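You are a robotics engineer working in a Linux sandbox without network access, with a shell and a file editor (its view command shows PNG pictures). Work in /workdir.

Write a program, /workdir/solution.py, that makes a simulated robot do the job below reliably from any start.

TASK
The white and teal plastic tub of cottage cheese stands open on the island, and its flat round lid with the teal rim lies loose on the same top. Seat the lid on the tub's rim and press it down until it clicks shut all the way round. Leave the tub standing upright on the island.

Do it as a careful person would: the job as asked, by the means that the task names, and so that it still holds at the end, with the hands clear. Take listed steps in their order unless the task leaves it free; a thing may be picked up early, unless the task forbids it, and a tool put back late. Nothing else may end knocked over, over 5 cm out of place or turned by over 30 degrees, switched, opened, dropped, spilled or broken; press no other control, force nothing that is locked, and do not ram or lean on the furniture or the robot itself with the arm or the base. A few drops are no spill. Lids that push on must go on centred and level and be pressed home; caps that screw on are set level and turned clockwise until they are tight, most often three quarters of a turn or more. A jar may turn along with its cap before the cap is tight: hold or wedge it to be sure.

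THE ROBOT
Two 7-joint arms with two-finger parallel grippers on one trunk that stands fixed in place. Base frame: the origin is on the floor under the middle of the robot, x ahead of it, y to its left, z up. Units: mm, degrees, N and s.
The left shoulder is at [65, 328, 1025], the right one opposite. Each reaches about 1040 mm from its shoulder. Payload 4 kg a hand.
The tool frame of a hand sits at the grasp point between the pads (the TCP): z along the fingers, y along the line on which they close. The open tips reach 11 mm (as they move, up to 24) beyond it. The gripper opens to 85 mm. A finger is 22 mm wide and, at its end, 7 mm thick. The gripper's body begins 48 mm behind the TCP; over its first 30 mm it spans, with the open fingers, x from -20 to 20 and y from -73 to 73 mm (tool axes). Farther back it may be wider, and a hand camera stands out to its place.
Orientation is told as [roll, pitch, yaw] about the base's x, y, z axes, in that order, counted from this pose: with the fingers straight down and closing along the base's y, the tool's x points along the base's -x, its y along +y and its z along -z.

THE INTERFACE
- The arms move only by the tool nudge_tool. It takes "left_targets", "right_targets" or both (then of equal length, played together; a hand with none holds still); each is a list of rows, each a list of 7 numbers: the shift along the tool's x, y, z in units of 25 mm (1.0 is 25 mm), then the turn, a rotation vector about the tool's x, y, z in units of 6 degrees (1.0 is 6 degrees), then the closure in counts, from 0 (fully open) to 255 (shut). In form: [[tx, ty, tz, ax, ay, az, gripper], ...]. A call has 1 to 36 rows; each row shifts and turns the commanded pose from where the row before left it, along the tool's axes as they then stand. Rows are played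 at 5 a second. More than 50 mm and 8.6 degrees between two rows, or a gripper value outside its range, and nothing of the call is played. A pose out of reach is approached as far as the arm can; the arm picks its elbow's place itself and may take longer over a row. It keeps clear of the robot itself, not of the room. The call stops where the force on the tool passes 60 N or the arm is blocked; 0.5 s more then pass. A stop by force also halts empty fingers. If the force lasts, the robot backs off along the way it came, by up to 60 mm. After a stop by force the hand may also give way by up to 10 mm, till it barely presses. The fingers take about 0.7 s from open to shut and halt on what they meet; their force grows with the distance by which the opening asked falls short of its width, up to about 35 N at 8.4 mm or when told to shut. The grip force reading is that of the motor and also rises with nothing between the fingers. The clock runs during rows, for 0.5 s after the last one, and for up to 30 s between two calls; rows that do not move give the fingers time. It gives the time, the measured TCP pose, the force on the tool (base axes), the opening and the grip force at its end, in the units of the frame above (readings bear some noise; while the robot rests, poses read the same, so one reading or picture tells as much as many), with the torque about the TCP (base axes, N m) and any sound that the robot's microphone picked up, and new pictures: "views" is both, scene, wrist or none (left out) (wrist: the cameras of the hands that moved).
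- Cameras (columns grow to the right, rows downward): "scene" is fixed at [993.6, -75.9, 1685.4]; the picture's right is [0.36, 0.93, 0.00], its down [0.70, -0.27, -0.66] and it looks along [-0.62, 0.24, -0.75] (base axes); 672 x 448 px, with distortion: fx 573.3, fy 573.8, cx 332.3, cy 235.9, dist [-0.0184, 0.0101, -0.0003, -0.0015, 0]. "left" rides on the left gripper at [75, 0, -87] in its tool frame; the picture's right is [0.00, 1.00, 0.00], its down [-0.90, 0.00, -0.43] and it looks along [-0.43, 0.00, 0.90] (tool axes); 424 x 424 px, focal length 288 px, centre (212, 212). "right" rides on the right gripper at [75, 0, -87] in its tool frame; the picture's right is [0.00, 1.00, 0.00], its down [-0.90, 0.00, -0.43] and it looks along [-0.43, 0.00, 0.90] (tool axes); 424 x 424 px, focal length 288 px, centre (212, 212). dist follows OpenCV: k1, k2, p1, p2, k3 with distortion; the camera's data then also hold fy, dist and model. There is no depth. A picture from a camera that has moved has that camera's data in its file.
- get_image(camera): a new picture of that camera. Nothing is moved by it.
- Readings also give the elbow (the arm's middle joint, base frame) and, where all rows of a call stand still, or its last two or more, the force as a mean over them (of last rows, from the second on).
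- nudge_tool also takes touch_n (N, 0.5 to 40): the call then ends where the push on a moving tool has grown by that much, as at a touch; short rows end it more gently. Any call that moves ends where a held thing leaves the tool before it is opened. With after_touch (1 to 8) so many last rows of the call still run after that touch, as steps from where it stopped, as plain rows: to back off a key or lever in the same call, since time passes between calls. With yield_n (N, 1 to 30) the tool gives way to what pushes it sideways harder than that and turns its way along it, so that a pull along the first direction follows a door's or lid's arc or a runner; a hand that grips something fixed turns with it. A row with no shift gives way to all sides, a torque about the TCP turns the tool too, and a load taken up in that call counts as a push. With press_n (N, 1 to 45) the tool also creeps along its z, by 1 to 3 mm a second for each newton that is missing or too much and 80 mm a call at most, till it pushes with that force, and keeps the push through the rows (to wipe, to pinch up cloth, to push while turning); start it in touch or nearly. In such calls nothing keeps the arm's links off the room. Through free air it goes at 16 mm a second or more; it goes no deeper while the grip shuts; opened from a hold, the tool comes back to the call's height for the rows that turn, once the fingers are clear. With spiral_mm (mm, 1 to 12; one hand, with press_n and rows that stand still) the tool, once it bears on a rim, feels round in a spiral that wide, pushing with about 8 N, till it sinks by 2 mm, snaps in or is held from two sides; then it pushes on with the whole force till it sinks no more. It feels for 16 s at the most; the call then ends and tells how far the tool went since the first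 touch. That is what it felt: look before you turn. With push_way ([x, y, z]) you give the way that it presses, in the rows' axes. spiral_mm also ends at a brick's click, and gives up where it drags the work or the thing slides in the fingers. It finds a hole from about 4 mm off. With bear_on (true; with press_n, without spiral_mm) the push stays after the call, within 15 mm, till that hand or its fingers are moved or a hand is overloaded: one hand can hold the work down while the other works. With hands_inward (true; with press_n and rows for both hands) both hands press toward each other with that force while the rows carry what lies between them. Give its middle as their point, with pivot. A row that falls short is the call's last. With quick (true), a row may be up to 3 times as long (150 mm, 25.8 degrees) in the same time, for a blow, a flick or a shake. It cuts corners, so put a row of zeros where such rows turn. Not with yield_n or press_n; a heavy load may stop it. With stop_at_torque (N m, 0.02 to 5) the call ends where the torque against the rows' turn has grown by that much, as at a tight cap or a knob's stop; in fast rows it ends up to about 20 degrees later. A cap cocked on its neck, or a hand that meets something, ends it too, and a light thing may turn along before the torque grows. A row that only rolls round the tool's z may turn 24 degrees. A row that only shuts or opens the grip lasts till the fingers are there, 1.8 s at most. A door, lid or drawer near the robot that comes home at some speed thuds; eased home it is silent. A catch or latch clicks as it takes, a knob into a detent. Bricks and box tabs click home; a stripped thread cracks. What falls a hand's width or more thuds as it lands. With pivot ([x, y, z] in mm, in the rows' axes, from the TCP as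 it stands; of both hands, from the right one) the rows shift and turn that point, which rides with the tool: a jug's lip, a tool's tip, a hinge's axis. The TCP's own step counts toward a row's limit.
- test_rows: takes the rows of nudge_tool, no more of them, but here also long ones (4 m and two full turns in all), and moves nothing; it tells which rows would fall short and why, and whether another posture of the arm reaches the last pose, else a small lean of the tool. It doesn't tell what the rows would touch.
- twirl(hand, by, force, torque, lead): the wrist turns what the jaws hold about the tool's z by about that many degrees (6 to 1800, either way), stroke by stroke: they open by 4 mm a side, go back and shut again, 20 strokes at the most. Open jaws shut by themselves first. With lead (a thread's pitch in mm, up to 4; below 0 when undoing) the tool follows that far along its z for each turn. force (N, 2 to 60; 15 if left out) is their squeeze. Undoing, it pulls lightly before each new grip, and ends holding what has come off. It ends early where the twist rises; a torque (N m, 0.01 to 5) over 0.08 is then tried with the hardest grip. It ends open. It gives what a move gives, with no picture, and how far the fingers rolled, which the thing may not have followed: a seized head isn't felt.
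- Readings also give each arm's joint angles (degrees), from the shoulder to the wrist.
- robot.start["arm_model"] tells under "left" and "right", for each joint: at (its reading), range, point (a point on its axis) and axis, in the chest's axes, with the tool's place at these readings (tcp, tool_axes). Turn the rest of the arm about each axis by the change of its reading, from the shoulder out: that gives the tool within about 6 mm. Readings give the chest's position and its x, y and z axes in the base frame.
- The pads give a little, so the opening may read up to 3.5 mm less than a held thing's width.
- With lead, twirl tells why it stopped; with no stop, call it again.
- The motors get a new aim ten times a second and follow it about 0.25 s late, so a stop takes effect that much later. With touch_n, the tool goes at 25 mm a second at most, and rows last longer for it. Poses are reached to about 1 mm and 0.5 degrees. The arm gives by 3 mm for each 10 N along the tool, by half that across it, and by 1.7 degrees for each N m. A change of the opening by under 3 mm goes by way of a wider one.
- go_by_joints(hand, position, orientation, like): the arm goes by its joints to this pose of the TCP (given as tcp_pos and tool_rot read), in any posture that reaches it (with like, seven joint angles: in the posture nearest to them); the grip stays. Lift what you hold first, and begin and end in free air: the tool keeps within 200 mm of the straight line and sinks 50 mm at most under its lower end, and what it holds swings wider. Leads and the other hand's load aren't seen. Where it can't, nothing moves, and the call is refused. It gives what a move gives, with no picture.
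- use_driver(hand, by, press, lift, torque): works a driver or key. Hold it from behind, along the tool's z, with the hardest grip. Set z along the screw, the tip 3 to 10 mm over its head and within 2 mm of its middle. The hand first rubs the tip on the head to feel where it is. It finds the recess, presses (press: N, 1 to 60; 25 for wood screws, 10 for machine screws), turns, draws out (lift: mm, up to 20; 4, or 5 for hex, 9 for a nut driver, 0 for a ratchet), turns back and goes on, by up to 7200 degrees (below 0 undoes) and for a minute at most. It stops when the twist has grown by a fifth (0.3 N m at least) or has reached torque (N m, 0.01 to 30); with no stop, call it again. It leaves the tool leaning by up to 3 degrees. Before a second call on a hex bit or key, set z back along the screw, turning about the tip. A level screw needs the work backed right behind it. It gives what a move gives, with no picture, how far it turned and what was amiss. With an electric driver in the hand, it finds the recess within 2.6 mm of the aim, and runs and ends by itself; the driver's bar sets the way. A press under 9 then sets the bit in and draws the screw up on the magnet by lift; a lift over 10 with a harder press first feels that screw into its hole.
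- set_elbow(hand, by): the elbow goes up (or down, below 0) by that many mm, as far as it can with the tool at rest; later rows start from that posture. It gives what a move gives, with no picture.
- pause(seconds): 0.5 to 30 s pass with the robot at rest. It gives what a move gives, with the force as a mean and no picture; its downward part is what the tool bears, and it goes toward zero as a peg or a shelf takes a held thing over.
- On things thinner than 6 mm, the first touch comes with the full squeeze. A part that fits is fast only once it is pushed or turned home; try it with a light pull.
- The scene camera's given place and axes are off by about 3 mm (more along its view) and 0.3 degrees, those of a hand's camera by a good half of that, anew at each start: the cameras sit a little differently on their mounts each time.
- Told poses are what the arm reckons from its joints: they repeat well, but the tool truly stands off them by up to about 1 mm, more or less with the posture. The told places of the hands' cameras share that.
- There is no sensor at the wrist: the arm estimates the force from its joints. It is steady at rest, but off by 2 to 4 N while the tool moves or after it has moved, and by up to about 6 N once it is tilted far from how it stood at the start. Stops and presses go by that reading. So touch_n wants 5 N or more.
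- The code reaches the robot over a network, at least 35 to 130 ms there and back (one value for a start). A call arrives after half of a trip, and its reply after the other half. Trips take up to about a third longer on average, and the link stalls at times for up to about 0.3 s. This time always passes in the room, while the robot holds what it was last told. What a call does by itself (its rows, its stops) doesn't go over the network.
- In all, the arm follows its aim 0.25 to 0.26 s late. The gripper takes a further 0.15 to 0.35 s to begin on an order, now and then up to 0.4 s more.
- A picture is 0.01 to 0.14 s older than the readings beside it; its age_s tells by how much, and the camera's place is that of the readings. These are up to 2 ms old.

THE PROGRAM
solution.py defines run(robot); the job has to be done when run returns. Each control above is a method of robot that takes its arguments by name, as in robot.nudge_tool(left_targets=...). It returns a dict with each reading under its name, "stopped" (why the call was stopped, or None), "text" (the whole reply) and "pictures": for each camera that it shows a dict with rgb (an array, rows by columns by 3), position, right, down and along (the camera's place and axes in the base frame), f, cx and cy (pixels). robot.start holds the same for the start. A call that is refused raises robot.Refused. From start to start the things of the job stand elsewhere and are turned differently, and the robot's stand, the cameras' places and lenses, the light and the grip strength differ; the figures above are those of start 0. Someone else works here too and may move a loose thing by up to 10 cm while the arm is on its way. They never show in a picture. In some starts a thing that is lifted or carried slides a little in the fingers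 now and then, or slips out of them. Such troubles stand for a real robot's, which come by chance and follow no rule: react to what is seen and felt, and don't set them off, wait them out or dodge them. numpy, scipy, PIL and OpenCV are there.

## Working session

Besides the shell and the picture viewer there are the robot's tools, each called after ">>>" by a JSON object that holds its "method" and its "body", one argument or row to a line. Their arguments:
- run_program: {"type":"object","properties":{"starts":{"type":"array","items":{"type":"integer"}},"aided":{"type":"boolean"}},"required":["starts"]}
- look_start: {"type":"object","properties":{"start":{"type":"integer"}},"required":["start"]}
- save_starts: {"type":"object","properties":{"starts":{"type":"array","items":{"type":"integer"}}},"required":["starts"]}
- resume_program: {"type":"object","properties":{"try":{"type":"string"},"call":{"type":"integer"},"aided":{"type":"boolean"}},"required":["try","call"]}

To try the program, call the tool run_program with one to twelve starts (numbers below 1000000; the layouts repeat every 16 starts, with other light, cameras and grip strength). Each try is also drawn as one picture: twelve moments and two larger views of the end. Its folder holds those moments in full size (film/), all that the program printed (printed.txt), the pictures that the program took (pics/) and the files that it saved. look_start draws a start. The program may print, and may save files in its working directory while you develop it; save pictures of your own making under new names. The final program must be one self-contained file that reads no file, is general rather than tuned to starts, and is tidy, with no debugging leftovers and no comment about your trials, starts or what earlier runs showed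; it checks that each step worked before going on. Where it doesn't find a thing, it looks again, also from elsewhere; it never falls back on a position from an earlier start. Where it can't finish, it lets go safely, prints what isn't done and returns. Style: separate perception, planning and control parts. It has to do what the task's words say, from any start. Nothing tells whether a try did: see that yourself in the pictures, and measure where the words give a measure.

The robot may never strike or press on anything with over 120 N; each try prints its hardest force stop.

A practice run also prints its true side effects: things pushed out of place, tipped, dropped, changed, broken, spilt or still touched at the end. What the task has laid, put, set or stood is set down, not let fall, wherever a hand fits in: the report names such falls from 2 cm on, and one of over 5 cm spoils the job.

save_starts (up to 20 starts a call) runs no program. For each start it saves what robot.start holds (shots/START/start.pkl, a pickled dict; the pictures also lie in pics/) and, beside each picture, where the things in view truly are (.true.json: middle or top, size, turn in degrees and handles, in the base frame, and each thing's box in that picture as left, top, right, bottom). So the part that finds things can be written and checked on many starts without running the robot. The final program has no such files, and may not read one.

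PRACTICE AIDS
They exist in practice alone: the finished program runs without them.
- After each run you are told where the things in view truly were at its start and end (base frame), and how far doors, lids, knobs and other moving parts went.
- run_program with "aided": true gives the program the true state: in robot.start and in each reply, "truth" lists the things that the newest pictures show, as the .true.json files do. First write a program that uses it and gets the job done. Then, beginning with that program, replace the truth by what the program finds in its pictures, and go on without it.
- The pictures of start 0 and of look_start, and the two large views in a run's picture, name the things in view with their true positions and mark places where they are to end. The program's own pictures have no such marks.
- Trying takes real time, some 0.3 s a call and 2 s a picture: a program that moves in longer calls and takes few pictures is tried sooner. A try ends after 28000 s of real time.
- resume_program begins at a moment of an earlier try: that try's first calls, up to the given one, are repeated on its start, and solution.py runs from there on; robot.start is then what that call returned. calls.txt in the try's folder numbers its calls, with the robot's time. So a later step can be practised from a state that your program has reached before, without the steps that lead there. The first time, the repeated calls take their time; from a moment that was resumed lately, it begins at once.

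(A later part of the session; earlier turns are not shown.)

```bash
cd /workdir && cat src/a_head.py src/b_perc.py
```

```text
"""Put the loose lid on the cottage cheese tub and press it shut.

The lid is wider than the gripper. One hand draws it partly over an edge of
the island, pinches it there, hooks it over the tub's rim and slides out. The
other hand watches from above and then presses the lid until it clicks.

Units: mm, degrees, N. Poses are (position, axes) in the base frame.
"""
from collections import namedtuple
from contextlib import suppress
from itertools import chain

import cv2
import numpy as np
from scipy.spatial.transform import Rotation

# The things.
LID_RADIUS = 49.0
LID_HEIGHT = 9.5
SKIRT_RADIUS = 46.8     # inside the lid's skirt
LABEL_RADIUS = 33.8
LABEL_DEPTH = 1.0       # the label lies this much below the lid's top
LID_RISE = 4.5          # a loose lid on the tub stands this much above the rim
TUB_RADIUS = 45.0
TUB_FOOT_RADIUS = 35.0
TUB_HEIGHT = 109.3

# The hands, in tool axes.
CAMERA_PLACE = np.array([75.0, 0.0, -87.0])
CAMERA_LEAN = 25.4
FULL_GAP = 85.0
TIP_REACH = 24.0
FINGER_HALF_WIDTH = 11.0
PINCH_DEPTH = 15.0      # how far the fingertips reach in over the lid

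UP = np.array([0.0, 0.0, 1.0])


class Setback(Exception):
    """A step did not work out."""


def direction(heading):
    """Level unit vector at this angle from the base's x."""
    angle = np.radians(heading)
    return np.stack([np.cos(angle), np.sin(angle), np.zeros_like(angle)], axis=-1)


def heading_of(vector):
    return np.degrees(np.arctan2(vector[1], vector[0]))


def level(vector):
    return vector * np.array([1.0, 1.0, 0.0])


def at_height(point, height):
    return np.array([point[0], point[1], height])


def length(vector):
    return np.linalg.norm(vector, axis=-1)


# ----------------------------------------------------------------------------
# Perception
# ----------------------------------------------------------------------------

Circle = namedtuple("Circle", "centre radius share")
Lid = namedtuple("Lid", "top face_up")
Edge = namedtuple("Edge", "inward offset first last")


class View:
    """One picture with its camera, and the colour maps made from it."""

    def __init__(self, picture, tool=None, gap=FULL_GAP):
        self.origin = np.array(picture["position"], float)
        self.axes = np.array([picture[k] for k in ("right", "down", "along")], float)
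        self.matrix = np.array([[picture["f"], 0, picture["cx"]],
                                [0, picture.get("fy", picture["f"]), picture["cy"]],
                                [0, 0, 1]], float)
        self.distortion = np.array(picture.get("dist", np.zeros(5)), float)
        rgb = np.asarray(picture["rgb"], np.float32)
        self.free = np.ones(rgb.shape[:2], np.float32)
        if tool is not None:
            self._mask_fingers(tool, gap)

        soft = cv2.GaussianBlur(rgb, (0, 0), 1.5)
        high, low = soft.max(axis=2), soft.min(axis=2)
        plain = (high - low < 0.3 * high) & (high > 40) & (self.free > 0)
        grey = np.median(soft[plain], axis=0) if plain.sum() > 500 else np.full(3, 100.0)
        balanced = cv2.GaussianBlur(rgb, (0, 0), 0.7) / grey.astype(np.float32)
        red, green, blue = cv2.split(balanced)
        self.red = red
        self.light = (red + green + blue) / 3
        self.teal = (np.minimum(green, blue) - red) / (self.light + 0.2)
        self.brown = (red - np.minimum(green, blue)) / (self.light + 0.1)

    def _mask_fingers(self, tool, gap):
        position, axes = tool
        half = gap / 2
        tip = (13, half - 2, half + 12, TIP_REACH + 2 - 13 * (gap / FULL_GAP) ** 2)
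        pad = (14, half - 2, half + 20, tip[3] - 42)
        knuckle = (21, half - 2, half + 36, tip[3] - 44)
        palm = (22, min(half, 10) - 2, 75, -64)
        for pair in ((tip, pad), (knuckle, palm), (palm, (40, -2, 40, -66))):
            for side in (-1, 1):
                corners = np.array([[sign * x, side * y, z] for x, inner, outer, z in pair
                                    for sign in (-1, 1) for y in (inner, outer)])
                pixels = self.project(position + corners @ axes.T)
                cv2.fillConvexPoly(self.free, cv2.convexHull(pixels.astype(np.int32)), 0)

    def project(self, points):
        local = (points - self.origin) @ self.axes.T
        depth = np.maximum(local[..., 2], 1.0)
        x, y = np.clip(local[..., 0] / depth, -4, 4), np.clip(local[..., 1] / depth, -4, 4)
        k1, k2, p1, p2, k3 = self.distortion
        r2 = np.minimum(x * x + y * y, 1.0)
        gain = 1 + r2 * (k1 + r2 * (k2 + r2 * k3))
        bent = np.stack([x * gain + 2 * p1 * x * y + p2 * (r2 + 2 * x * x),
                         y * gain + 2 * p2 * x * y + p1 * (r2 + 2 * y * y)], axis=-1)
        pixels = bent * self.matrix.diagonal()[:2] + self.matrix[:2, 2] - 0.5
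        return np.where(local[..., 2:] > 1.0, pixels, -1000.0)

    def rays(self, pixels):
        flat = cv2.undistortPoints(pixels.reshape(-1, 1, 2) + 0.5, self.matrix, self.distortion)
        return np.column_stack([flat[:, 0], np.ones(len(flat))]) @ self.axes

    def sample(self, image, points):
        """Values of a map at a 2-D array of points; NaN where they are hidden."""
        pixels = self.project(points).astype(np.float32)
        values = cv2.remap(image, pixels, None, cv2.INTER_LINEAR)
        seen = cv2.remap(self.free, pixels, None, cv2.INTER_LINEAR) > 0.99
        return np.where(seen, values, np.nan)

    def slide_to_height(self, point, height):
        """The point on the same line of sight at another height."""
        ray = point - self.origin
        return self.origin + ray * (height - self.origin[2]) / ray[2]

    def true_place(self, circle, radius):
        """Where a circle of known radius has to be to look like this one."""
        return self.origin + (circle.centre - self.origin) * radius / circle.radius


def ring_of(normal, count=72):
    """Unit vectors all round a normal."""
    first = np.cross([0.0, 1.0, 0.0], normal)
    first /= length(first)
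    angles = np.linspace(0, 2 * np.pi, count, endpoint=False)
    return np.outer(np.cos(angles), first) + np.outer(np.sin(angles), np.cross(normal, first))


def fit_circle(view, image, centre, radius, reach, least_step, normal=UP, spokes=None):
    """Fit the circle, within reach of a guess, across which the map falls outward.

    The result's share tells how much of the whole round lies on it.
    """
    full = ring_of(normal)
    spokes = full if spokes is None else spokes
    pixel = length(centre - view.origin) / view.matrix[0, 0]
    tolerance = max(0.5, 0.7 * pixel)
    random = np.random.default_rng(0)
    share = 0.0
    for span in (max(reach, 4 * pixel), 4 * pixel):
        radii = radius + np.arange(-span, span, pixel / 4)
        profiles = view.sample(image, centre + spokes[:, None] * radii[:, None])
        falls = np.nan_to_num(profiles[:, :-8] - profiles[:, 8:])
        peak = falls.max(axis=1)
        found = peak > least_step
        if found.sum() < 12:
            return None
        near = np.abs(np.arange(falls.shape[1]) - falls.argmax(axis=1)[:, None]) <= 6
        weights = (np.maximum(falls - peak[:, None] / 2, 0) * near)[found]
        offsets = spokes[found] * (weights @ radii[4:-4] / weights.sum(axis=1))[:, None]

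        # |p - c| = r is linear in c and in r^2 - |c|^2.
        plane = full[[0, len(full) // 4]]
        points = offsets @ plane.T
        design = np.column_stack([2 * points, np.ones(len(points))])
        squares = (points ** 2).sum(axis=1)
        picks = random.integers(len(points), size=(150, 3))
        trials = (np.linalg.pinv(design[picks]) @ squares[picks][..., None])[..., 0]
        sizes = np.sqrt(np.abs(trials[:, 2] + (trials[:, :2] ** 2).sum(axis=1)))
        misses = np.abs(length(points - trials[:, None, :2]) - sizes[:, None])
        misses[np.abs(sizes - radius) > span] = np.inf
        on = misses[np.minimum(misses, tolerance).sum(axis=1).argmin()] < tolerance
        for _ in range(2):
            if on.sum() < 12:
                return None
            best = np.linalg.lstsq(design[on], squares[on], rcond=None)[0]
            radius = np.sqrt(best[2] + best[:2] @ best[:2])
            on = np.abs(length(points - best[:2]) - radius) < tolerance
        centre = centre + best[:2] @ plane
        share = on.sum() / len(full)
    return Circle(centre, radius, share)


def share_above(view, image, centre, radius, threshold, normal=UP):
    """How much of the visible part of a ring exceeds a threshold."""
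    values = view.sample(image, (centre + radius * ring_of(normal))[None])
    return (values > threshold).sum() / max(np.isfinite(values).sum(), 1)


def fit_label(view, guess, reach, normal=UP):
    """The white label inside the lid's teal ring, in the plane through the guess."""
    label = fit_circle(view, view.red, guess, LABEL_RADIUS, reach, 0.15, normal)
    if label is None or label.share < 0.4:
        return None
    inside, outside = (share_above(view, view.teal, label.centre, k * label.radius, 0.15, normal)
                       for k in (0.8, 1.2))
    return label if inside < 0.3 and outside > 0.7 else None


def find_lid(view):
    """The lid, lying level anywhere in this view, placed by its apparent size."""
    teal = ((view.teal > 0.25) & (view.free > 0)).astype(np.uint8)
    teal = cv2.morphologyEx(teal, cv2.MORPH_OPEN, np.ones((2, 2)))
    outlines = cv2.findContours(teal, cv2.RETR_EXTERNAL, cv2.CHAIN_APPROX_NONE)[0]
    for outline in sorted(outlines, key=len, reverse=True)[:8]:
        rays = view.rays(outline.astype(float))
        if len(outline) < 50 or rays[:, 2].max() > -0.3:
            continue
        middle, size = cv2.minEnclosingCircle((rays[:, :2] / -rays[:, 2:]).astype(np.float32))
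        guess = view.origin + np.array([*middle, -1.0]) * LID_RADIUS / size
        label = fit_label(view, guess, 11.0)
        if label is not None:
            return Lid(view.true_place(label, LABEL_RADIUS) + UP * LABEL_DEPTH, True)
        rim = fit_circle(view, view.teal, guess, LID_RADIUS, 6.0, 0.15)
        if rim is not None and rim.share > 0.55 and all(
                share_above(view, view.teal, rim.centre, r, 0.2) > 0.9 for r in (10, 25, 40)):
            return Lid(view.true_place(rim, LID_RADIUS), False)
    return None


def pinched_lid(tool, droop):
    """The middle and the normal of a lid pinched at its edge, which droops by an angle."""
    position, axes = tool
    ahead, top = axes[:, 2], axes[:, 1] * np.sign(axes[2, 1])
    hinge = position + (TIP_REACH - PINCH_DEPTH + 2) * ahead - LID_HEIGHT / 2 * top
    cos, sin = np.cos(np.radians(droop)), np.sin(np.radians(droop))
    normal = cos * top + sin * ahead
    return hinge + (LID_RADIUS - 2) * (cos * ahead - sin * top) + LID_HEIGHT / 2 * normal, normal


def fit_droop(view, tool):
    """How far the pinched lid droops, by its outline in the same hand's view, or None."""
    evidence = (np.clip(view.teal / 0.2, 0, 2) - 1) * view.free
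    best, best_score = None, 1000.0
    for droop in range(-24, 50):
        middle, normal = pinched_lid(tool, droop)
        ring = middle + LID_RADIUS * ring_of(normal, 36)
        for offset in range(-4, 5):
            rims = [ring + offset * UP + side * LID_HEIGHT / 2 * normal for side in (-1, 1)]
            hull = cv2.convexHull(np.rint(view.project(np.vstack(rims))).astype(np.int32))
            inside = cv2.fillConvexPoly(np.zeros(evidence.shape, np.uint8), hull, 1)
            score = evidence[inside > 0].sum()
            if score > best_score:
                best, best_score = droop, score
    return best


def tub_candidates(views, table, count=3):
    """Likely places of the tub's rim, best first, by its bright outline on the dark top."""
    xs, ys = np.meshgrid(np.arange(150, 1100, 8.0), np.arange(-700, 700, 8.0))
    places = np.column_stack([xs.ravel(), ys.ravel(), np.full(xs.size, table + TUB_HEIGHT)])
    spokes = ring_of(UP, 20)
    total = np.zeros(len(places))
    for view in views:
        shrink = 1 - TUB_HEIGHT / max(view.origin[2] - table, 1.0)
        if shrink < 0.2:
            continue
        white = np.clip((view.light - 1.1) / 0.3, 0, 1) * (view.brown < 0.25)
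        tub_like = cv2.GaussianBlur(np.maximum(white, view.teal > 0.3).astype(np.float32),
                                    (0, 0), 1.5)
        # The foot as it appears in the plane of the rim, and the outline round both.
        to_foot = level(view.origin - places) * (1 - shrink)
        foot_radius = TUB_FOOT_RADIUS * shrink
        on_foot = (to_foot @ spokes.T + foot_radius > TUB_RADIUS)[..., None]
        outline = places[:, None] + np.where(on_foot, to_foot[:, None] + foot_radius * spokes,
                                             TUB_RADIUS * spokes)
        core = places[:, None] + to_foot[:, None] * np.linspace(-0.1, 1, len(spokes))[:, None]
        inside, outside, middle = (view.sample(tub_like, points) for points in
                                   (outline - 6 * spokes, outline + 8 * spokes, core))
        score = np.nan_to_num(inside - outside - 0.25) + 0.5 * np.nan_to_num(middle - 0.7)
        total += score.mean(axis=1)
    found = []
    while len(found) < count and total.max() > 0.15:
        found.append(places[total.argmax()])
        total[length(places - found[-1]) < 70] = 0
    return found


def fit_tub(view, guess, reach=20.0):
    """The middle of the open tub's rim, seen from above, at the guess's height."""
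    rim = Circle(guess, TUB_RADIUS, 0.0)
    for span in (reach, 4.0):
        spokes = ring_of(UP)
        taper = (TUB_RADIUS - TUB_FOOT_RADIUS) / TUB_HEIGHT
        wall_hidden = (spokes - taper * UP) @ (view.origin - rim.centre) < TUB_RADIUS
        rim = fit_circle(view, view.light, rim.centre, TUB_RADIUS, span, 0.12,
                         spokes=spokes[wall_hidden])
        if rim is None:
            return None
    round_enough = rim.share > 0.55 * wall_hidden.mean() and abs(rim.radius - TUB_RADIUS) < 2.0
    white = share_above(view, view.light, rim.centre, TUB_RADIUS - 4, 1.1) > 0.7
    return rim.centre if round_enough and white else None


def rim_shows(view, rim, lid_top):
    """Whether the part of the tub's rim that a lid off the middle leaves bare is there."""
    points = rim + (TUB_RADIUS - 3) * ring_of(UP)
    bare = points[length(level(points - lid_top)) > LID_RADIUS + 2]
    return len(bare) > 0 and (view.sample(view.light, bare[None]) > 1.1).mean() > 0.6


def find_edges(views, table, around, half_size, cell):
    """Straight edges of the island's top in a square round a point that lies on it.

    An edge is the line inward . p = offset; first and last bound the part seen,
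    measured along UP x inward.
    """
    steps = np.arange(-half_size, half_size, cell)
    xs, ys = np.meshgrid(around[0] + steps, around[1] + steps)
    grid = np.stack([xs, ys, np.full_like(xs, table)], axis=-1)
    votes, seen = np.zeros(xs.shape), np.zeros(xs.shape)
    for view in views:
        floor = ((view.brown > 0.15) & (view.light < 1.2)) | (view.light < 0.5)
        stone = view.sample(1 - floor.astype(np.float32), grid)
        votes += np.nan_to_num(stone)
        seen += np.isfinite(stone)
    stone = np.where(seen > 0, votes / np.maximum(seen, 1), 0.5)
    top = (cv2.GaussianBlur(stone, (0, 0), 4.0 / cell) > 0.52) & (seen > 0)
    labels = cv2.connectedComponents(top.astype(np.uint8))[1]
    nearby = labels[top & (length(level(grid - around)) < 120)]
    if len(nearby) == 0:
        return []
    top = labels == np.bincount(nearby).argmax()
    outline = max(cv2.findContours(top.astype(np.uint8), cv2.RETR_EXTERNAL,
                                   cv2.CHAIN_APPROX_NONE)[0], key=len)[:, 0]
    known = cv2.erode((seen > 0).astype(np.uint8), np.ones((7, 7)), borderValue=0) > 0
    border = grid[outline[:, 1], outline[:, 0]][known[outline[:, 1], outline[:, 0]]]

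    edges = []
    normals = direction(np.arange(0.0, 180.0, 0.5))
    band = 1.0 + 1.5 * cell
    while len(border) * cell > 70 and len(edges) < 4:
        depths = np.sort(border @ normals.T, axis=0).T
        counts = np.array([np.searchsorted(d, d + band) - np.arange(len(d)) for d in depths])
        row, column = np.unravel_index(counts.argmax(), counts.shape)
        if counts.max() * cell < 70:
            break
        distance = np.abs(border @ normals[row] - depths[row, column] - band / 2)
        points, border = border[distance < band], border[distance > 4 * band]
        middle = points.mean(axis=0)
        inward = np.array([*np.linalg.svd((points - middle)[:, :2], full_matrices=False)[2][1], 0])
        inward *= np.sign(((grid[top] - middle) @ inward).mean())
        if ((grid[top] - middle) @ inward < -25).mean() < 0.06:
            along = points @ np.cross(UP, inward)
            edges.append(Edge(inward, middle @ inward - cell / 2, along.min(), along.max()))
    return edges
```

```bash
cd /workdir && cat src/c_plan.py
```

```text
# ----------------------------------------------------------------------------
# Planning
# ----------------------------------------------------------------------------

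OVERHANG = 33.0         # how far the lid is drawn out over the island's edge
PINCH_STANDOFF = 40.0   # the pinch begins this far back
SWING_HEIGHT = 240.0    # above the island, for moves by the joints
CARRY_HEIGHT = TUB_HEIGHT + 55.0
HOOK_TILT = 11.5        # the lid slopes by this much as it is hooked on
HOOK_LEAD = 3.2         # its far skirt passes the far rim by this much
HOOK_DEPTH = 3.5        # and goes this far below it

Pose = namedtuple("Pose", "position axes")
Pinch = namedtuple("Pinch", "cost edge spot axes")


def axes_from(z_axis, y_hint):
    y_axis = y_hint - z_axis * (y_hint @ z_axis)
    y_axis = y_axis / length(y_axis)
    return np.column_stack([np.cross(y_axis, z_axis), y_axis, z_axis])


def overhead_axes(heading, lean):
    """Fingers down, leaning toward the heading, with the camera on the far side."""
    ahead, lean = direction(heading), np.radians(lean)
    return axes_from(ahead * np.sin(lean) - UP * np.cos(lean), np.cross(ahead, UP))


def sideways_axes(heading, pitch, y_up):
    """Fingers along the heading, one above the other."""
    pitch = np.radians(pitch)
    return axes_from(direction(heading) * np.cos(pitch) - UP * np.sin(pitch), UP * y_up)


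def fingertip_offset(axes):
    """From the TCP to the middle of the lowest edge of the shut, leaning fingertips."""
    return axes @ np.array([-FINGER_HALF_WIDTH * np.sign(axes[2, 0]), 0.0, TIP_REACH])


def by_size(limit, step):
    """0, +step, -step, ... up to the limit."""
    return sorted(np.arange(-limit, limit + step / 2, step), key=lambda v: abs(v - 0.01))


class ArmModel:
    """An arm's geometry, for postures with the elbow on top."""

    def __init__(self, model, chest):
        self.angles = np.array(model["at"])
        self.limits = np.array(model["range"])
        self.points = np.array(model["point"]) + chest
        self.joint_axes = np.array(model["axis"])
        self.tool = Pose(np.array(model["tcp"]) + chest, np.array(model["tool_axes"]).T)
        self.shoulder = self.points[1]
        self.upper_arm, self.forearm, self.hand = length(
            np.diff([self.points[1], self.points[3], self.points[5], self.tool.position], axis=0))

    def heading_to(self, point):
        return heading_of(point - self.shoulder)

    def reaches(self, pose):
        """Quick test, with margins, of stretch, wrist bend and room by the trunk."""
        wrist = pose.position - self.hand * pose.axes[:, 2]
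        span = wrist - self.shoulder
        stretch = length(span)
        if not 285 < stretch < self.upper_arm + self.forearm - 22:
            return False
        if span[0] < 90 or length(level(span)) < 150:
            return False
        along, _, upward = axes_from(span / stretch, UP).T[[2, 0, 1]]
        near = (self.upper_arm ** 2 - self.forearm ** 2 + stretch ** 2) / (2 * stretch)
        elbow = self.shoulder + near * along + np.sqrt(self.upper_arm ** 2 - near ** 2) * upward
        return (wrist - elbow) @ pose.axes[:, 2] > self.forearm * np.cos(np.radians(110))

    def forward(self, angles):
        """The tool's pose, and the joints' points and axes."""
        turns = Rotation.from_rotvec(self.joint_axes * (angles - self.angles)[:, None],
                                     degrees=True).as_matrix()
        rotation, shift, points, axes = np.eye(3), np.zeros(3), [], []
        for turn, point, axis in zip(turns, self.points, self.joint_axes):
            points.append(rotation @ point + shift)
            axes.append(rotation @ axis)
            shift = shift + rotation @ (point - turn @ point)
            rotation = rotation @ turn
        tool = Pose(rotation @ self.tool.position + shift, rotation @ self.tool.axes)
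        return tool, np.array(points), np.array(axes)

    def posture(self, pose):
        """Joint angles with the elbow on top and the wrist bent the plain way, or None."""
        bend = 1 if pose.axes[2, 2] < -0.3 else -1
        for roll in (-80, 80):
            angles = np.array([0, 20, 0, 80, 0, 60 * bend, roll], float)
            for _ in range(80):
                tool, points, axes = self.forward(angles)
                error = np.r_[(pose.position - tool.position) / 300,
                              Rotation.from_matrix(pose.axes @ tool.axes.T).as_rotvec()]
                if np.abs(error).max() < 1e-3:
                    break
                jacobian = np.vstack([np.cross(axes, tool.position - points).T / 300, axes.T])
                jacobian[:, 2] = 0
                step = np.degrees(jacobian.T @ np.linalg.solve(
                    jacobian @ jacobian.T + 1e-3 * np.eye(6), error))
                angles += step * min(1.0, 20 / np.abs(step).max())
            else:
                continue
            if angles[5] * bend < 0:
                angles[4:] = angles[4] + 180, -angles[5], angles[6] + 180
            angles = (angles + 180) % 360 - 180
            if np.all((angles > self.limits[:, 0] + 2) & (angles < self.limits[:, 1] - 2)):
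                return angles
        return None


def plan_look(model, target, distance):
    """A pose whose camera looks at the target from as nearly above as the arm allows."""
    lean = np.radians(CAMERA_LEAN)
    sight = np.array([-np.sin(lean), 0.0, np.cos(lean)])
    for slant in (*range(0, 48, 3), -5, -10, -15, -20):
        axes = overhead_axes(model.heading_to(target), CAMERA_LEAN + slant)
        pose = Pose(target - axes @ (sight * distance + CAMERA_PLACE), axes)
        if model.reaches(pose):
            return pose
    raise Setback("no pose to look from is in reach")


def plan_parking(model, height):
    """A pose out to the arm's own side, clear of the other arm's work."""
    side = np.sign(model.shoulder[1])
    return Pose(at_height(model.shoulder + [400, 130 * side, 0], height),
                overhead_axes(10 * side, 35))


def clears_tub(pose, rim):
    """Whether the shut gripper and its camera stay off the tub."""
    hull = np.array([[x * half_x + shift, y * half_y, z] for shift, half_x, half_y, z in
                     ((0, 12, 20, 0), (0, 20, 45, -40), (0, 25, 55, -65), (0, 40, 45, -90),
                      (0, 45, 45, -150), (75, 18, 45, -85))
                     for x in (-1, 0, 1) for y in (-1, 0, 1)])
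    offsets = pose.position + hull @ pose.axes.T - rim
    return not np.any((length(level(offsets)) < TUB_RADIUS + 12) & (offsets[:, 2] < 8))


def plan_fingertip(model, points, rim=None):
    """Axes with which the shut fingertips get to all these points, as upright as may be."""
    for lean in range(15, 70, 5):
        for turn in by_size(60, 20):
            axes = overhead_axes(model.heading_to(points[0]) + turn, lean)
            poses = [Pose(point - fingertip_offset(axes), axes) for point in points]
            if all(model.reaches(pose) and (rim is None or clears_tub(pose, rim))
                   for pose in poses):
                return axes
    raise Setback("the fingertips cannot get at the lid")


def points_round(middle):
    """Where to press round the lid, close enough in not to tip the tub."""
    return middle + (TUB_FOOT_RADIUS - 11) * direction(np.arange(0.0, 360.0, 90.0))


def pinch_pose(middle, axes, back=0.0, lift=0.0):
    """The pose that pinches a lid with this middle, or one behind and above it."""
    reach = LID_RADIUS - PINCH_DEPTH + TIP_REACH + back
    return Pose(middle - reach * axes[:, 2] + lift * UP, axes)


def spot_at_edge(edge, near):
    """Where the middle of a lid lies that overhangs the edge, next to a point."""
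    return near + edge.inward * (edge.offset + LID_RADIUS - OVERHANG - near @ edge.inward)


def way_is_free(start, end, rim):
    """Whether a sliding lid passes the tub, or at least leaves it straight away."""
    way, to_tub = level(end - start), level(rim - start)
    nearest = np.clip(to_tub @ way / max(way @ way, 1.0), 0, 1)
    return nearest < 0.01 or length(to_tub - nearest * way) > LID_RADIUS + TUB_RADIUS + 20


def plan_pinch(model, edges, middle, rim):
    """The nearest place on an edge where this arm can pinch the lid, or None."""
    options = []
    for edge in edges:
        along = np.cross(UP, edge.inward)
        for shift in by_size(400, 20):
            spot = spot_at_edge(edge, middle + shift * along)
            if (edge.first + 50 < spot @ along < edge.last - 50 and way_is_free(middle, spot, rim)
                    and all(spot @ other.inward - other.offset > 80
                            for other in edges if other is not edge)):
                options += [(length(spot - middle) + 2 * abs(turn), edge, spot, turn)
                            for turn in by_size(15, 7.5)]
    for cost, edge, spot, turn in sorted(options, key=lambda option: option[0]):
        choices = []
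        for y_up in (1, -1):
            axes = sideways_axes(heading_of(edge.inward) + turn, 0, y_up)
            poses = [pinch_pose(spot, axes, back, lift) for back in (PINCH_STANDOFF, 0)
                     for lift in (SWING_HEIGHT, CARRY_HEIGHT / 2, 0)]
            if all(model.reaches(pose) and clears_tub(pose, rim) for pose in poses):
                angles = model.posture(poses[0])
                if angles is not None:
                    strain = 3 * max(abs(angles[5]) - 85, 0)
                    choices.append((abs(angles[6]), Pinch(cost + strain, edge, spot, axes)))
        if choices:
            return min(choices, key=lambda choice: choice[0])[1]
    return None


def plan_lift(model, pinch, middle, rim):
    """Places for the hand that take the lid in from the edge, low, and then up."""
    position, axes = pinch
    for inward in (100, 70, 40, 20, 0):
        low = position + inward * axes[:, 2] + 70 * UP
        high = low + (CARRY_HEIGHT - 70) * UP
        if inward == 0 or (way_is_free(middle, middle + inward * axes[:, 2], rim) and all(
                model.reaches(Pose(place, axes)) for place in (low, high))):
            return position + 15 * UP, low, high


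def hooked_middle(rim, normal):
    """Where the middle of a sloping lid is when its skirt hooks over the far rim."""
    ahead = direction(heading_of(normal))
    downhill = np.cross(np.cross(UP, ahead), normal)
    far_skirt = rim + (TUB_RADIUS + HOOK_LEAD) * ahead - HOOK_DEPTH * UP
    return far_skirt - SKIRT_RADIUS * downhill + LID_HEIGHT / 2 * normal


def plan_hook(model, rim, y_up, droop):
    """The pose that hooks the held lid on, with room to arrive and to slide out."""
    side = -np.sign(model.shoulder[1])
    pitch = np.clip(HOOK_TILT - droop, -5, 30)
    for turn in sorted(range(-40, 75, 5), key=lambda turn: abs(turn - 1)):
        axes = sideways_axes(model.heading_to(rim) + turn * side, pitch, y_up)
        middle, normal = pinched_lid(Pose(np.zeros(3), axes), droop)
        position = hooked_middle(rim, normal) - middle
        if all(model.reaches(Pose(position - back * axes[:, 2] + lift * UP, axes))
               for back, lift in ((0, 0), (0, 40), (80, 0))):
            return Pose(position, axes)
    raise Setback("the tub is out of the carrying hand's reach")
```

```bash
cd /workdir && sed -n 1,420p src/d_ctrl.py
```

```text
# ----------------------------------------------------------------------------
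# Control
# ----------------------------------------------------------------------------

OPEN, AJAR, LOOSE, SHUT = 0, 160, 211, 255
FINGERS_DOWN = np.diag([-1.0, 1.0, -1.0])
DRAG_FORCE = 13.0       # slides the lid over the island
SHIFT_FORCE = 7.0       # slides it over the rim, and cannot tip the tub
SEAT_FORCE = 12.0       # slides it the last bit, into its seat
PRESS_FORCE = 24.0
HARD_PRESS_FORCE = 38.0
DRAG_SLACK = 7.0        # the fingertips give by this much before the lid follows
LONGEST_STROKE = 130.0
ATTEMPTS = 6


class Link:
    """Calls the robot, and keeps its newest readings and whether a click was heard."""

    def __init__(self, robot):
        self.robot = robot
        self.readings = dict(robot.start)
        self.clicked = False

    def call(self, control, **arguments):
        try:
            reply = getattr(self.robot, control)(**arguments)
        except self.robot.Refused as refusal:
            raise Setback(f"{control} was refused: {refusal}") from refusal
        self.readings.update(reply)
        self.clicked |= any(sound in str(reply.get("heard")) for sound in ("snap", "click"))
        return reply

    def picture(self, camera):
        return self.call("get_image", camera=camera)["pictures"][camera]


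class Arm:
    """Moves one arm to poses. Rows count from the commanded pose, kept here as aim."""

    def __init__(self, link, side):
        self.link, self.side = link, side
        start = link.robot.start
        self.model = ArmModel(start["arm_model"][side], np.array(start["chest position"]))
        self.aim = self.pose
        self.closure = OPEN

    def _reading(self, name):
        return np.array(self.link.readings[f"{self.side}_{name}"], float)

    @property
    def pose(self):
        turn = Rotation.from_euler("xyz", self._reading("tool_rot"), degrees=True)
        return Pose(self._reading("tcp_pos"), turn.as_matrix() @ FINGERS_DOWN)

    @property
    def gap(self):
        return float(self._reading("finger_gap"))

    @property
    def wrist_roll(self):
        """The last joint's angle, as a turn about the tool's z."""
        sense = np.sign(self.model.joint_axes[-1] @ self.model.tool.axes[:, 2])
        return sense * self._reading("joint angles")[-1]

    @property
    def fingertip(self):
        position, axes = self.pose
        return position + fingertip_offset(axes)

    @property
    def points_down(self):
        return self.aim.axes[2, 2] < -0.3

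    @property
    def holds_lid(self):
        return self.closure == SHUT and abs(self.gap - LID_HEIGHT) < 4.5

    def view(self):
        return View(self.link.picture(self.side), self.pose, self.gap)

    def _rows(self, goal, step):
        shift = goal.position - self.aim.position
        turn = Rotation.from_matrix(self.aim.axes.T @ goal.axes).as_rotvec(degrees=True)
        count = int(np.ceil(max(length(shift) / step, length(turn) / 6, 1)))
        stages = Rotation.from_rotvec(np.outer(np.arange(count) / count, turn), degrees=True)
        return [[*map(float, (self.aim.axes @ stage).T @ shift / count / 25),
                 *map(float, turn / count / 6), self.closure] for stage in stages.as_matrix()]

    def _still(self, count):
        return [[0.0] * 6 + [self.closure]] * count

    def _play(self, rows, goal, **options):
        """Play rows that lead to the goal. Gives why they ended early, or None."""
        for first in range(0, len(rows), 36):
            reply = self.link.call("nudge_tool", **{f"{self.side}_targets": rows[first:first + 36]},
                                   **options)
            trouble = reply["stopped"] or next(
                (f"{name}: {reply[name]}" for name in reply if "out of reach" in name), None)
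            if trouble:
                self.aim = self.pose
                return trouble
        self.aim = goal
        return None

    def try_move(self, position, axes=None, step=35.0):
        """Go in a straight line, step mm to a row. Gives what hindered it, or None."""
        goal = Pose(position, self.aim.axes if axes is None else axes)
        return self._play(self._rows(goal, step), goal)

    def move(self, position, axes=None, step=35.0):
        trouble = self.try_move(position, axes, step)
        if trouble:
            raise Setback(f"the {self.side} hand did not get there ({trouble})")

    def move_by(self, shift, step=35.0):
        self.move(self.aim.position + shift, step=step)

    def move_exactly(self, position, step):
        """Move, then take out what the readings show to be left."""
        self.move_by(position - self.pose.position, step)
        for _ in range(3):
            error = position - self.pose.position
            if length(error) < 0.7 or length(error) > 3.5:
                break
            self.move_by(0.8 * error)

    def swing(self, goal):
        """Go by the joints into the posture with the elbow on top."""
        angles = self.model.posture(goal)
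        if angles is None:
            raise Setback(f"the {self.side} arm has no posture for its next pose")
        told = Rotation.from_matrix(goal.axes @ FINGERS_DOWN).as_euler("xyz", degrees=True)
        reply = self.link.call("go_by_joints", hand=self.side, position=goal.position.tolist(),
                               orientation=told.tolist(), like=angles.tolist())
        self.aim = self.pose
        if reply["stopped"] or length(self.aim.position - goal.position) > 10:
            raise Setback(f"the {self.side} arm did not swing round ({reply['stopped']})")

    def grip(self, closure):
        if closure != self.closure:
            self.closure = closure
            self._play(self._still(6), self.aim)

    def touch_down(self, depth):
        """Lower the hand by depth at the most. Gives whether it met something."""
        goal = Pose(self.aim.position - depth * UP, self.aim.axes)
        trouble = self._play(self._rows(goal, 2.0), goal, touch_n=6)
        self.aim = self.pose
        return "force" in trouble if trouble else self.aim.position[2] > goal.position[2] + 4

    def bear_down(self, force, shift=None, **options):
        """Push straight down with a force, and keep it through a level shift."""
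        options.update(press_n=force, push_way=(self.aim.axes.T @ -UP).tolist())
        if shift is None:
            return self._play(self._still(8), self.aim, **options)
        goal = Pose(self.aim.position + shift, self.aim.axes)
        return self._play(self._rows(goal, min(6.0, length(shift) / 4)), goal, **options)

    def lift_off(self, force, clearance):
        """Rise straight up from a push, whose aim lies below the hand, until clear."""
        height = self.pose.position[2] + clearance
        rise = clearance + 1.1 * force
        for _ in range(4):
            self.try_move(self.aim.position + rise * UP, step=10.0)
            rise = height - self.pose.position[2]
            if rise < clearance / 3:
                self.aim = Pose(at_height(self.aim.position, self.pose.position[2]), self.aim.axes)
                return
        raise Setback(f"the {self.side} hand did not lift off")


class Job:
    """The steps of the job, each checked before the next."""

    def __init__(self, robot):
        self.link = Link(robot)
        self.arms = [Arm(self.link, side) for side in ("right", "left")]
        self.start_height = min(arm.pose.position[2] for arm in self.arms)
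        self.overhead = {arm: False for arm in self.arms}
        self.survey = []        # the wide views of this attempt
        self.table = None       # the height of the island's top
        self.table_felt = False
        self.rim = None         # the middle of the tub's rim
        self.watcher = None     # the hand whose camera placed the rim
        self.picked_at = None   # where the held lid was pinched

    # Getting about.

    def other(self, arm):
        return self.arms[arm is self.arms[0]]

    def nearer(self, point):
        return min(self.arms, key=lambda arm: length(point - arm.model.shoulder))

    @property
    def safe_height(self):
        return self.start_height if self.table is None else self.table + SWING_HEIGHT

    def rise(self, arm, height):
        """Go up, drawing in toward the shoulder where the arm is at its length."""
        position, axes = arm.aim
        if position[2] < height - 25:
            inward = -direction(arm.model.heading_to(position))
            goals = [Pose(at_height(position, height) + back * inward, axes)
                     for back in range(0, 200, 20)]
            arm.try_move(*next((goal for goal in goals if arm.model.reaches(goal)), goals[0]))

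    def go_overhead(self, arm, goal):
        """Bring a hand to a fingers-down pose in the air above the things."""
        if self.overhead[arm]:
            if self.table is not None and length(level(goal.position - arm.aim.position)) > 100:
                self.rise(arm, self.table + CARRY_HEIGHT)
            if arm.try_move(*goal) is None:
                return
        self.rise(arm, self.safe_height)
        if goal.position[2] >= self.safe_height:
            arm.swing(goal)
        else:
            arm.swing(plan_parking(arm.model, self.safe_height + 60))
            arm.move(*goal)
        self.overhead[arm] = True

    def park(self, arm):
        goal = plan_parking(arm.model, self.safe_height + 60)
        if length(goal.position - arm.aim.position) > 40:
            self.go_overhead(arm, goal)

    def look(self, arm, target, distance):
        self.go_overhead(arm, plan_look(arm.model, target, distance))
        arm.grip(OPEN)
        return arm.view()

    def scene_view(self):
        return View(self.link.picture("scene"))

    def search_views(self, arms):
        """Views of the space before the robot, from one place after another."""
        for arm in arms:
            if len(arms) > 1:
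                self.park(self.other(arm))
            for turn, reach in ((30, 650), (0, 750), (55, 800), (60, 500), (-20, 550)):
                way = direction(-turn * np.sign(arm.model.shoulder[1]))
                target = at_height(arm.model.shoulder + reach * way, self.safe_height - SWING_HEIGHT)
                try:
                    yield self.look(arm, target, 450)
                except Setback:
                    continue

    # Finding things.

    def lid_in(self, view):
        """The lid in a view, if it is at the height of the island or of the tub's rim."""
        lid = find_lid(view)
        if lid is None or self.table is None:
            return lid
        top = min((self.table + LID_HEIGHT, self.table + TUB_HEIGHT + LID_RISE),
                  key=lambda height: abs(height - lid.top[2]))
        if abs(top - lid.top[2]) > 15 + 0.1 * (view.origin[2] - top):
            return None
        return Lid(view.slide_to_height(lid.top, top), lid.face_up)

    def is_on_tub(self, lid):
        return lid.top[2] > self.table + TUB_HEIGHT / 2

    def locate_lid(self):
        """Find the lid, and confirm it from above."""
        def views():
            yield from self.survey[:]
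            yield self.scene_view()
            yield from self.search_views(self.arms)

        self.survey = [arm.view() for arm in self.arms]
        for view in views():
            lid = self.lid_in(view)
            if lid is None or not 150 < length(level(lid.top)) < 1150:
                continue
            arm = self.nearer(lid.top)
            self.park(self.other(arm))
            for distance in (460, 260):
                if lid is not None:
                    self.survey.append(self.look(arm, lid.top, distance))
                    lid = self.lid_in(self.survey[-1])
            if lid is not None:
                if self.table is None:
                    self.table = lid.top[2] - LID_HEIGHT
                return lid
        raise Setback("the lid is nowhere to be seen")

    def spot_tub(self, views):
        """Where the tub seems to be, best guess first."""
        return tub_candidates([self.scene_view(), *views], self.table)

    def locate_tub(self, arm):
        """Find the tub's rim from above. The hand stays there to watch."""
        def guesses():
            if self.rim is not None:
                yield at_height(self.rim, self.table + TUB_HEIGHT)
            yield from self.spot_tub([hand.view() for hand in self.arms])
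            for view in self.search_views([arm]):
                yield from self.spot_tub([view])[:2]

        for guess in guesses():
            for distance in (250, 280, 230):
                try:
                    view = self.look(arm, guess, distance)
                except Setback:
                    break
                rim = self.tub_in(view, guess)
                if rim is not None and length(rim - guess) < 30:
                    self.rim, self.watcher = rim, arm
                    return
                if rim is None and distance > 250:
                    break
                guess = guess if rim is None else rim
        raise Setback("the tub is nowhere to be seen")

    def tub_in(self, view, guess):
        rim = fit_tub(view, guess)
        if rim is None:
            fits = (fit_tub(view, place) for place in tub_candidates([view], self.table))
            rim = next((fit for fit in fits if fit is not None), None)
        return rim

    # The steps.

    def choose_pinch(self, lid):
        """Pick the hand, and the place on the island's edge, for the pinch."""
        middle = at_height(lid.top, self.table + LID_HEIGHT / 2)
        for view in chain([None], self.search_views(self.arms)):
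            if view is not None:
                self.survey.append(view)
            tubs = self.spot_tub(self.survey)
            if not tubs:
                continue
            self.rim = tubs[0]
            edges = find_edges(self.survey, self.table, middle, 480, 4.0)
            plans = [(plan_pinch(arm.model, edges, middle, self.rim), arm) for arm in self.arms]
            plans = [plan for plan in plans if plan[0] is not None]
            if plans:
                return min(plans, key=lambda plan: plan[0].cost)
        raise Setback("found no edge where a hand can pinch the lid")

    def drag(self, arm, lid, shift, inward):
        """Slide the lid under the shut fingertips. Does nothing if it has been moved."""
        start = lid.top + 10 * inward
        axes = plan_fingertip(arm.model, [start, start + shift, start + 40 * UP], self.rim)
        arm.grip(SHUT)
        tip = fingertip_offset(axes)
        arm.move(start - tip + 75 * UP, axes)
        arm.move(start - tip + 25 * UP, step=20.0)
        seen = self.lid_in(arm.view())
        if seen is not None and length(seen.top - lid.top) > 15:
            return
        if not arm.touch_down(60.0):
            raise Setback("the fingertips did not meet the lid")
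        arm.bear_down(DRAG_FORCE)
        felt = arm.fingertip[2] - LID_HEIGHT
        trouble = arm.bear_down(DRAG_FORCE, shift * (1 + DRAG_SLACK / length(shift)))
        arm.lift_off(DRAG_FORCE, 30.0)
        if trouble:
            raise Setback(f"the lid did not slide ({trouble})")
        return felt

    def slide_to_edge(self, arm, lid, pinch):
        """Draw the lid out over the edge, stroke by stroke. Gives its middle."""
        edge, spot = pinch.edge, pinch.spot
        expected, felt = lid.top, None
        for _ in range(10):
            view = self.look(arm, expected, 260)
            lid = self.lid_in(view)
            if lid is None or length(lid.top - expected) > 45:
                raise Setback("the lid is no longer where it was")
            if felt is not None and lid.face_up and not self.table_felt:
                self.table, self.table_felt = felt, True
                lid = self.lid_in(view) or lid
            shift = level(spot - lid.top)
            if length(shift) > LONGEST_STROKE:
                shift *= min(LONGEST_STROKE, length(shift) - 70) / length(shift)
            else:
                edge = self.confirm_edge(view, edge, spot)
                spot = spot_at_edge(edge, spot)
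                shift = level(spot - lid.top)
                short = -shift @ edge.inward
                if (self.table_felt or felt) and -4 < short < 6 and length(shift) < 25:
                    return at_height(lid.top, self.table + LID_HEIGHT / 2), lid.face_up
            felt = self.drag(arm, lid, shift, edge.inward)
            expected = lid.top + (0 if felt is None else shift)
        raise Setback("the lid would not come to the edge")

    def confirm_edge(self, view, edge, spot):
        """The planned edge as a close view shows it."""
        for seen in find_edges([view], self.table, spot + 40 * edge.inward, 190, 1.5):
            if (seen.inward @ edge.inward > 0.99
                    and length(spot_at_edge(seen, spot) - spot_at_edge(edge, spot)) < 25):
                return seen
        raise Setback("the island's edge is not where it seemed to be")

    def pick_up(self, arm, middle, face_up, axes):
        """Pinch the overhanging lid and lift it, once the other hand sees the tub."""
        self.rise(arm, self.safe_height)
        self.overhead[arm] = False
        arm.swing(pinch_pose(middle, axes, PINCH_STANDOFF, SWING_HEIGHT))
        arm.grip(AJAR)
        arm.move(*pinch_pose(middle, axes, PINCH_STANDOFF, 90))
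        self.locate_tub(self.other(arm))
        plan_hook(arm.model, self.rim, 1, 0)

        view = arm.view()
        if share_above(view, view.teal, middle + UP * LID_HEIGHT / 2, LID_RADIUS - 7, 0.15) < 0.5:
            raise Setback("the lid is no longer at the edge")
        arm.move(*pinch_pose(middle, axes, PINCH_STANDOFF), step=20.0)
        arm.move(*pinch_pose(middle, axes), step=8.0)
        arm.grip(SHUT)
        self.picked_at = arm.aim
        if not arm.holds_lid:
            raise Setback("the pinch missed the lid")
        for place, step in zip(plan_lift(arm.model, arm.aim, middle, self.rim), (6.0, 18.0, 25.0)):
            arm.move(place, step=step)
        self.check_held(arm)
```

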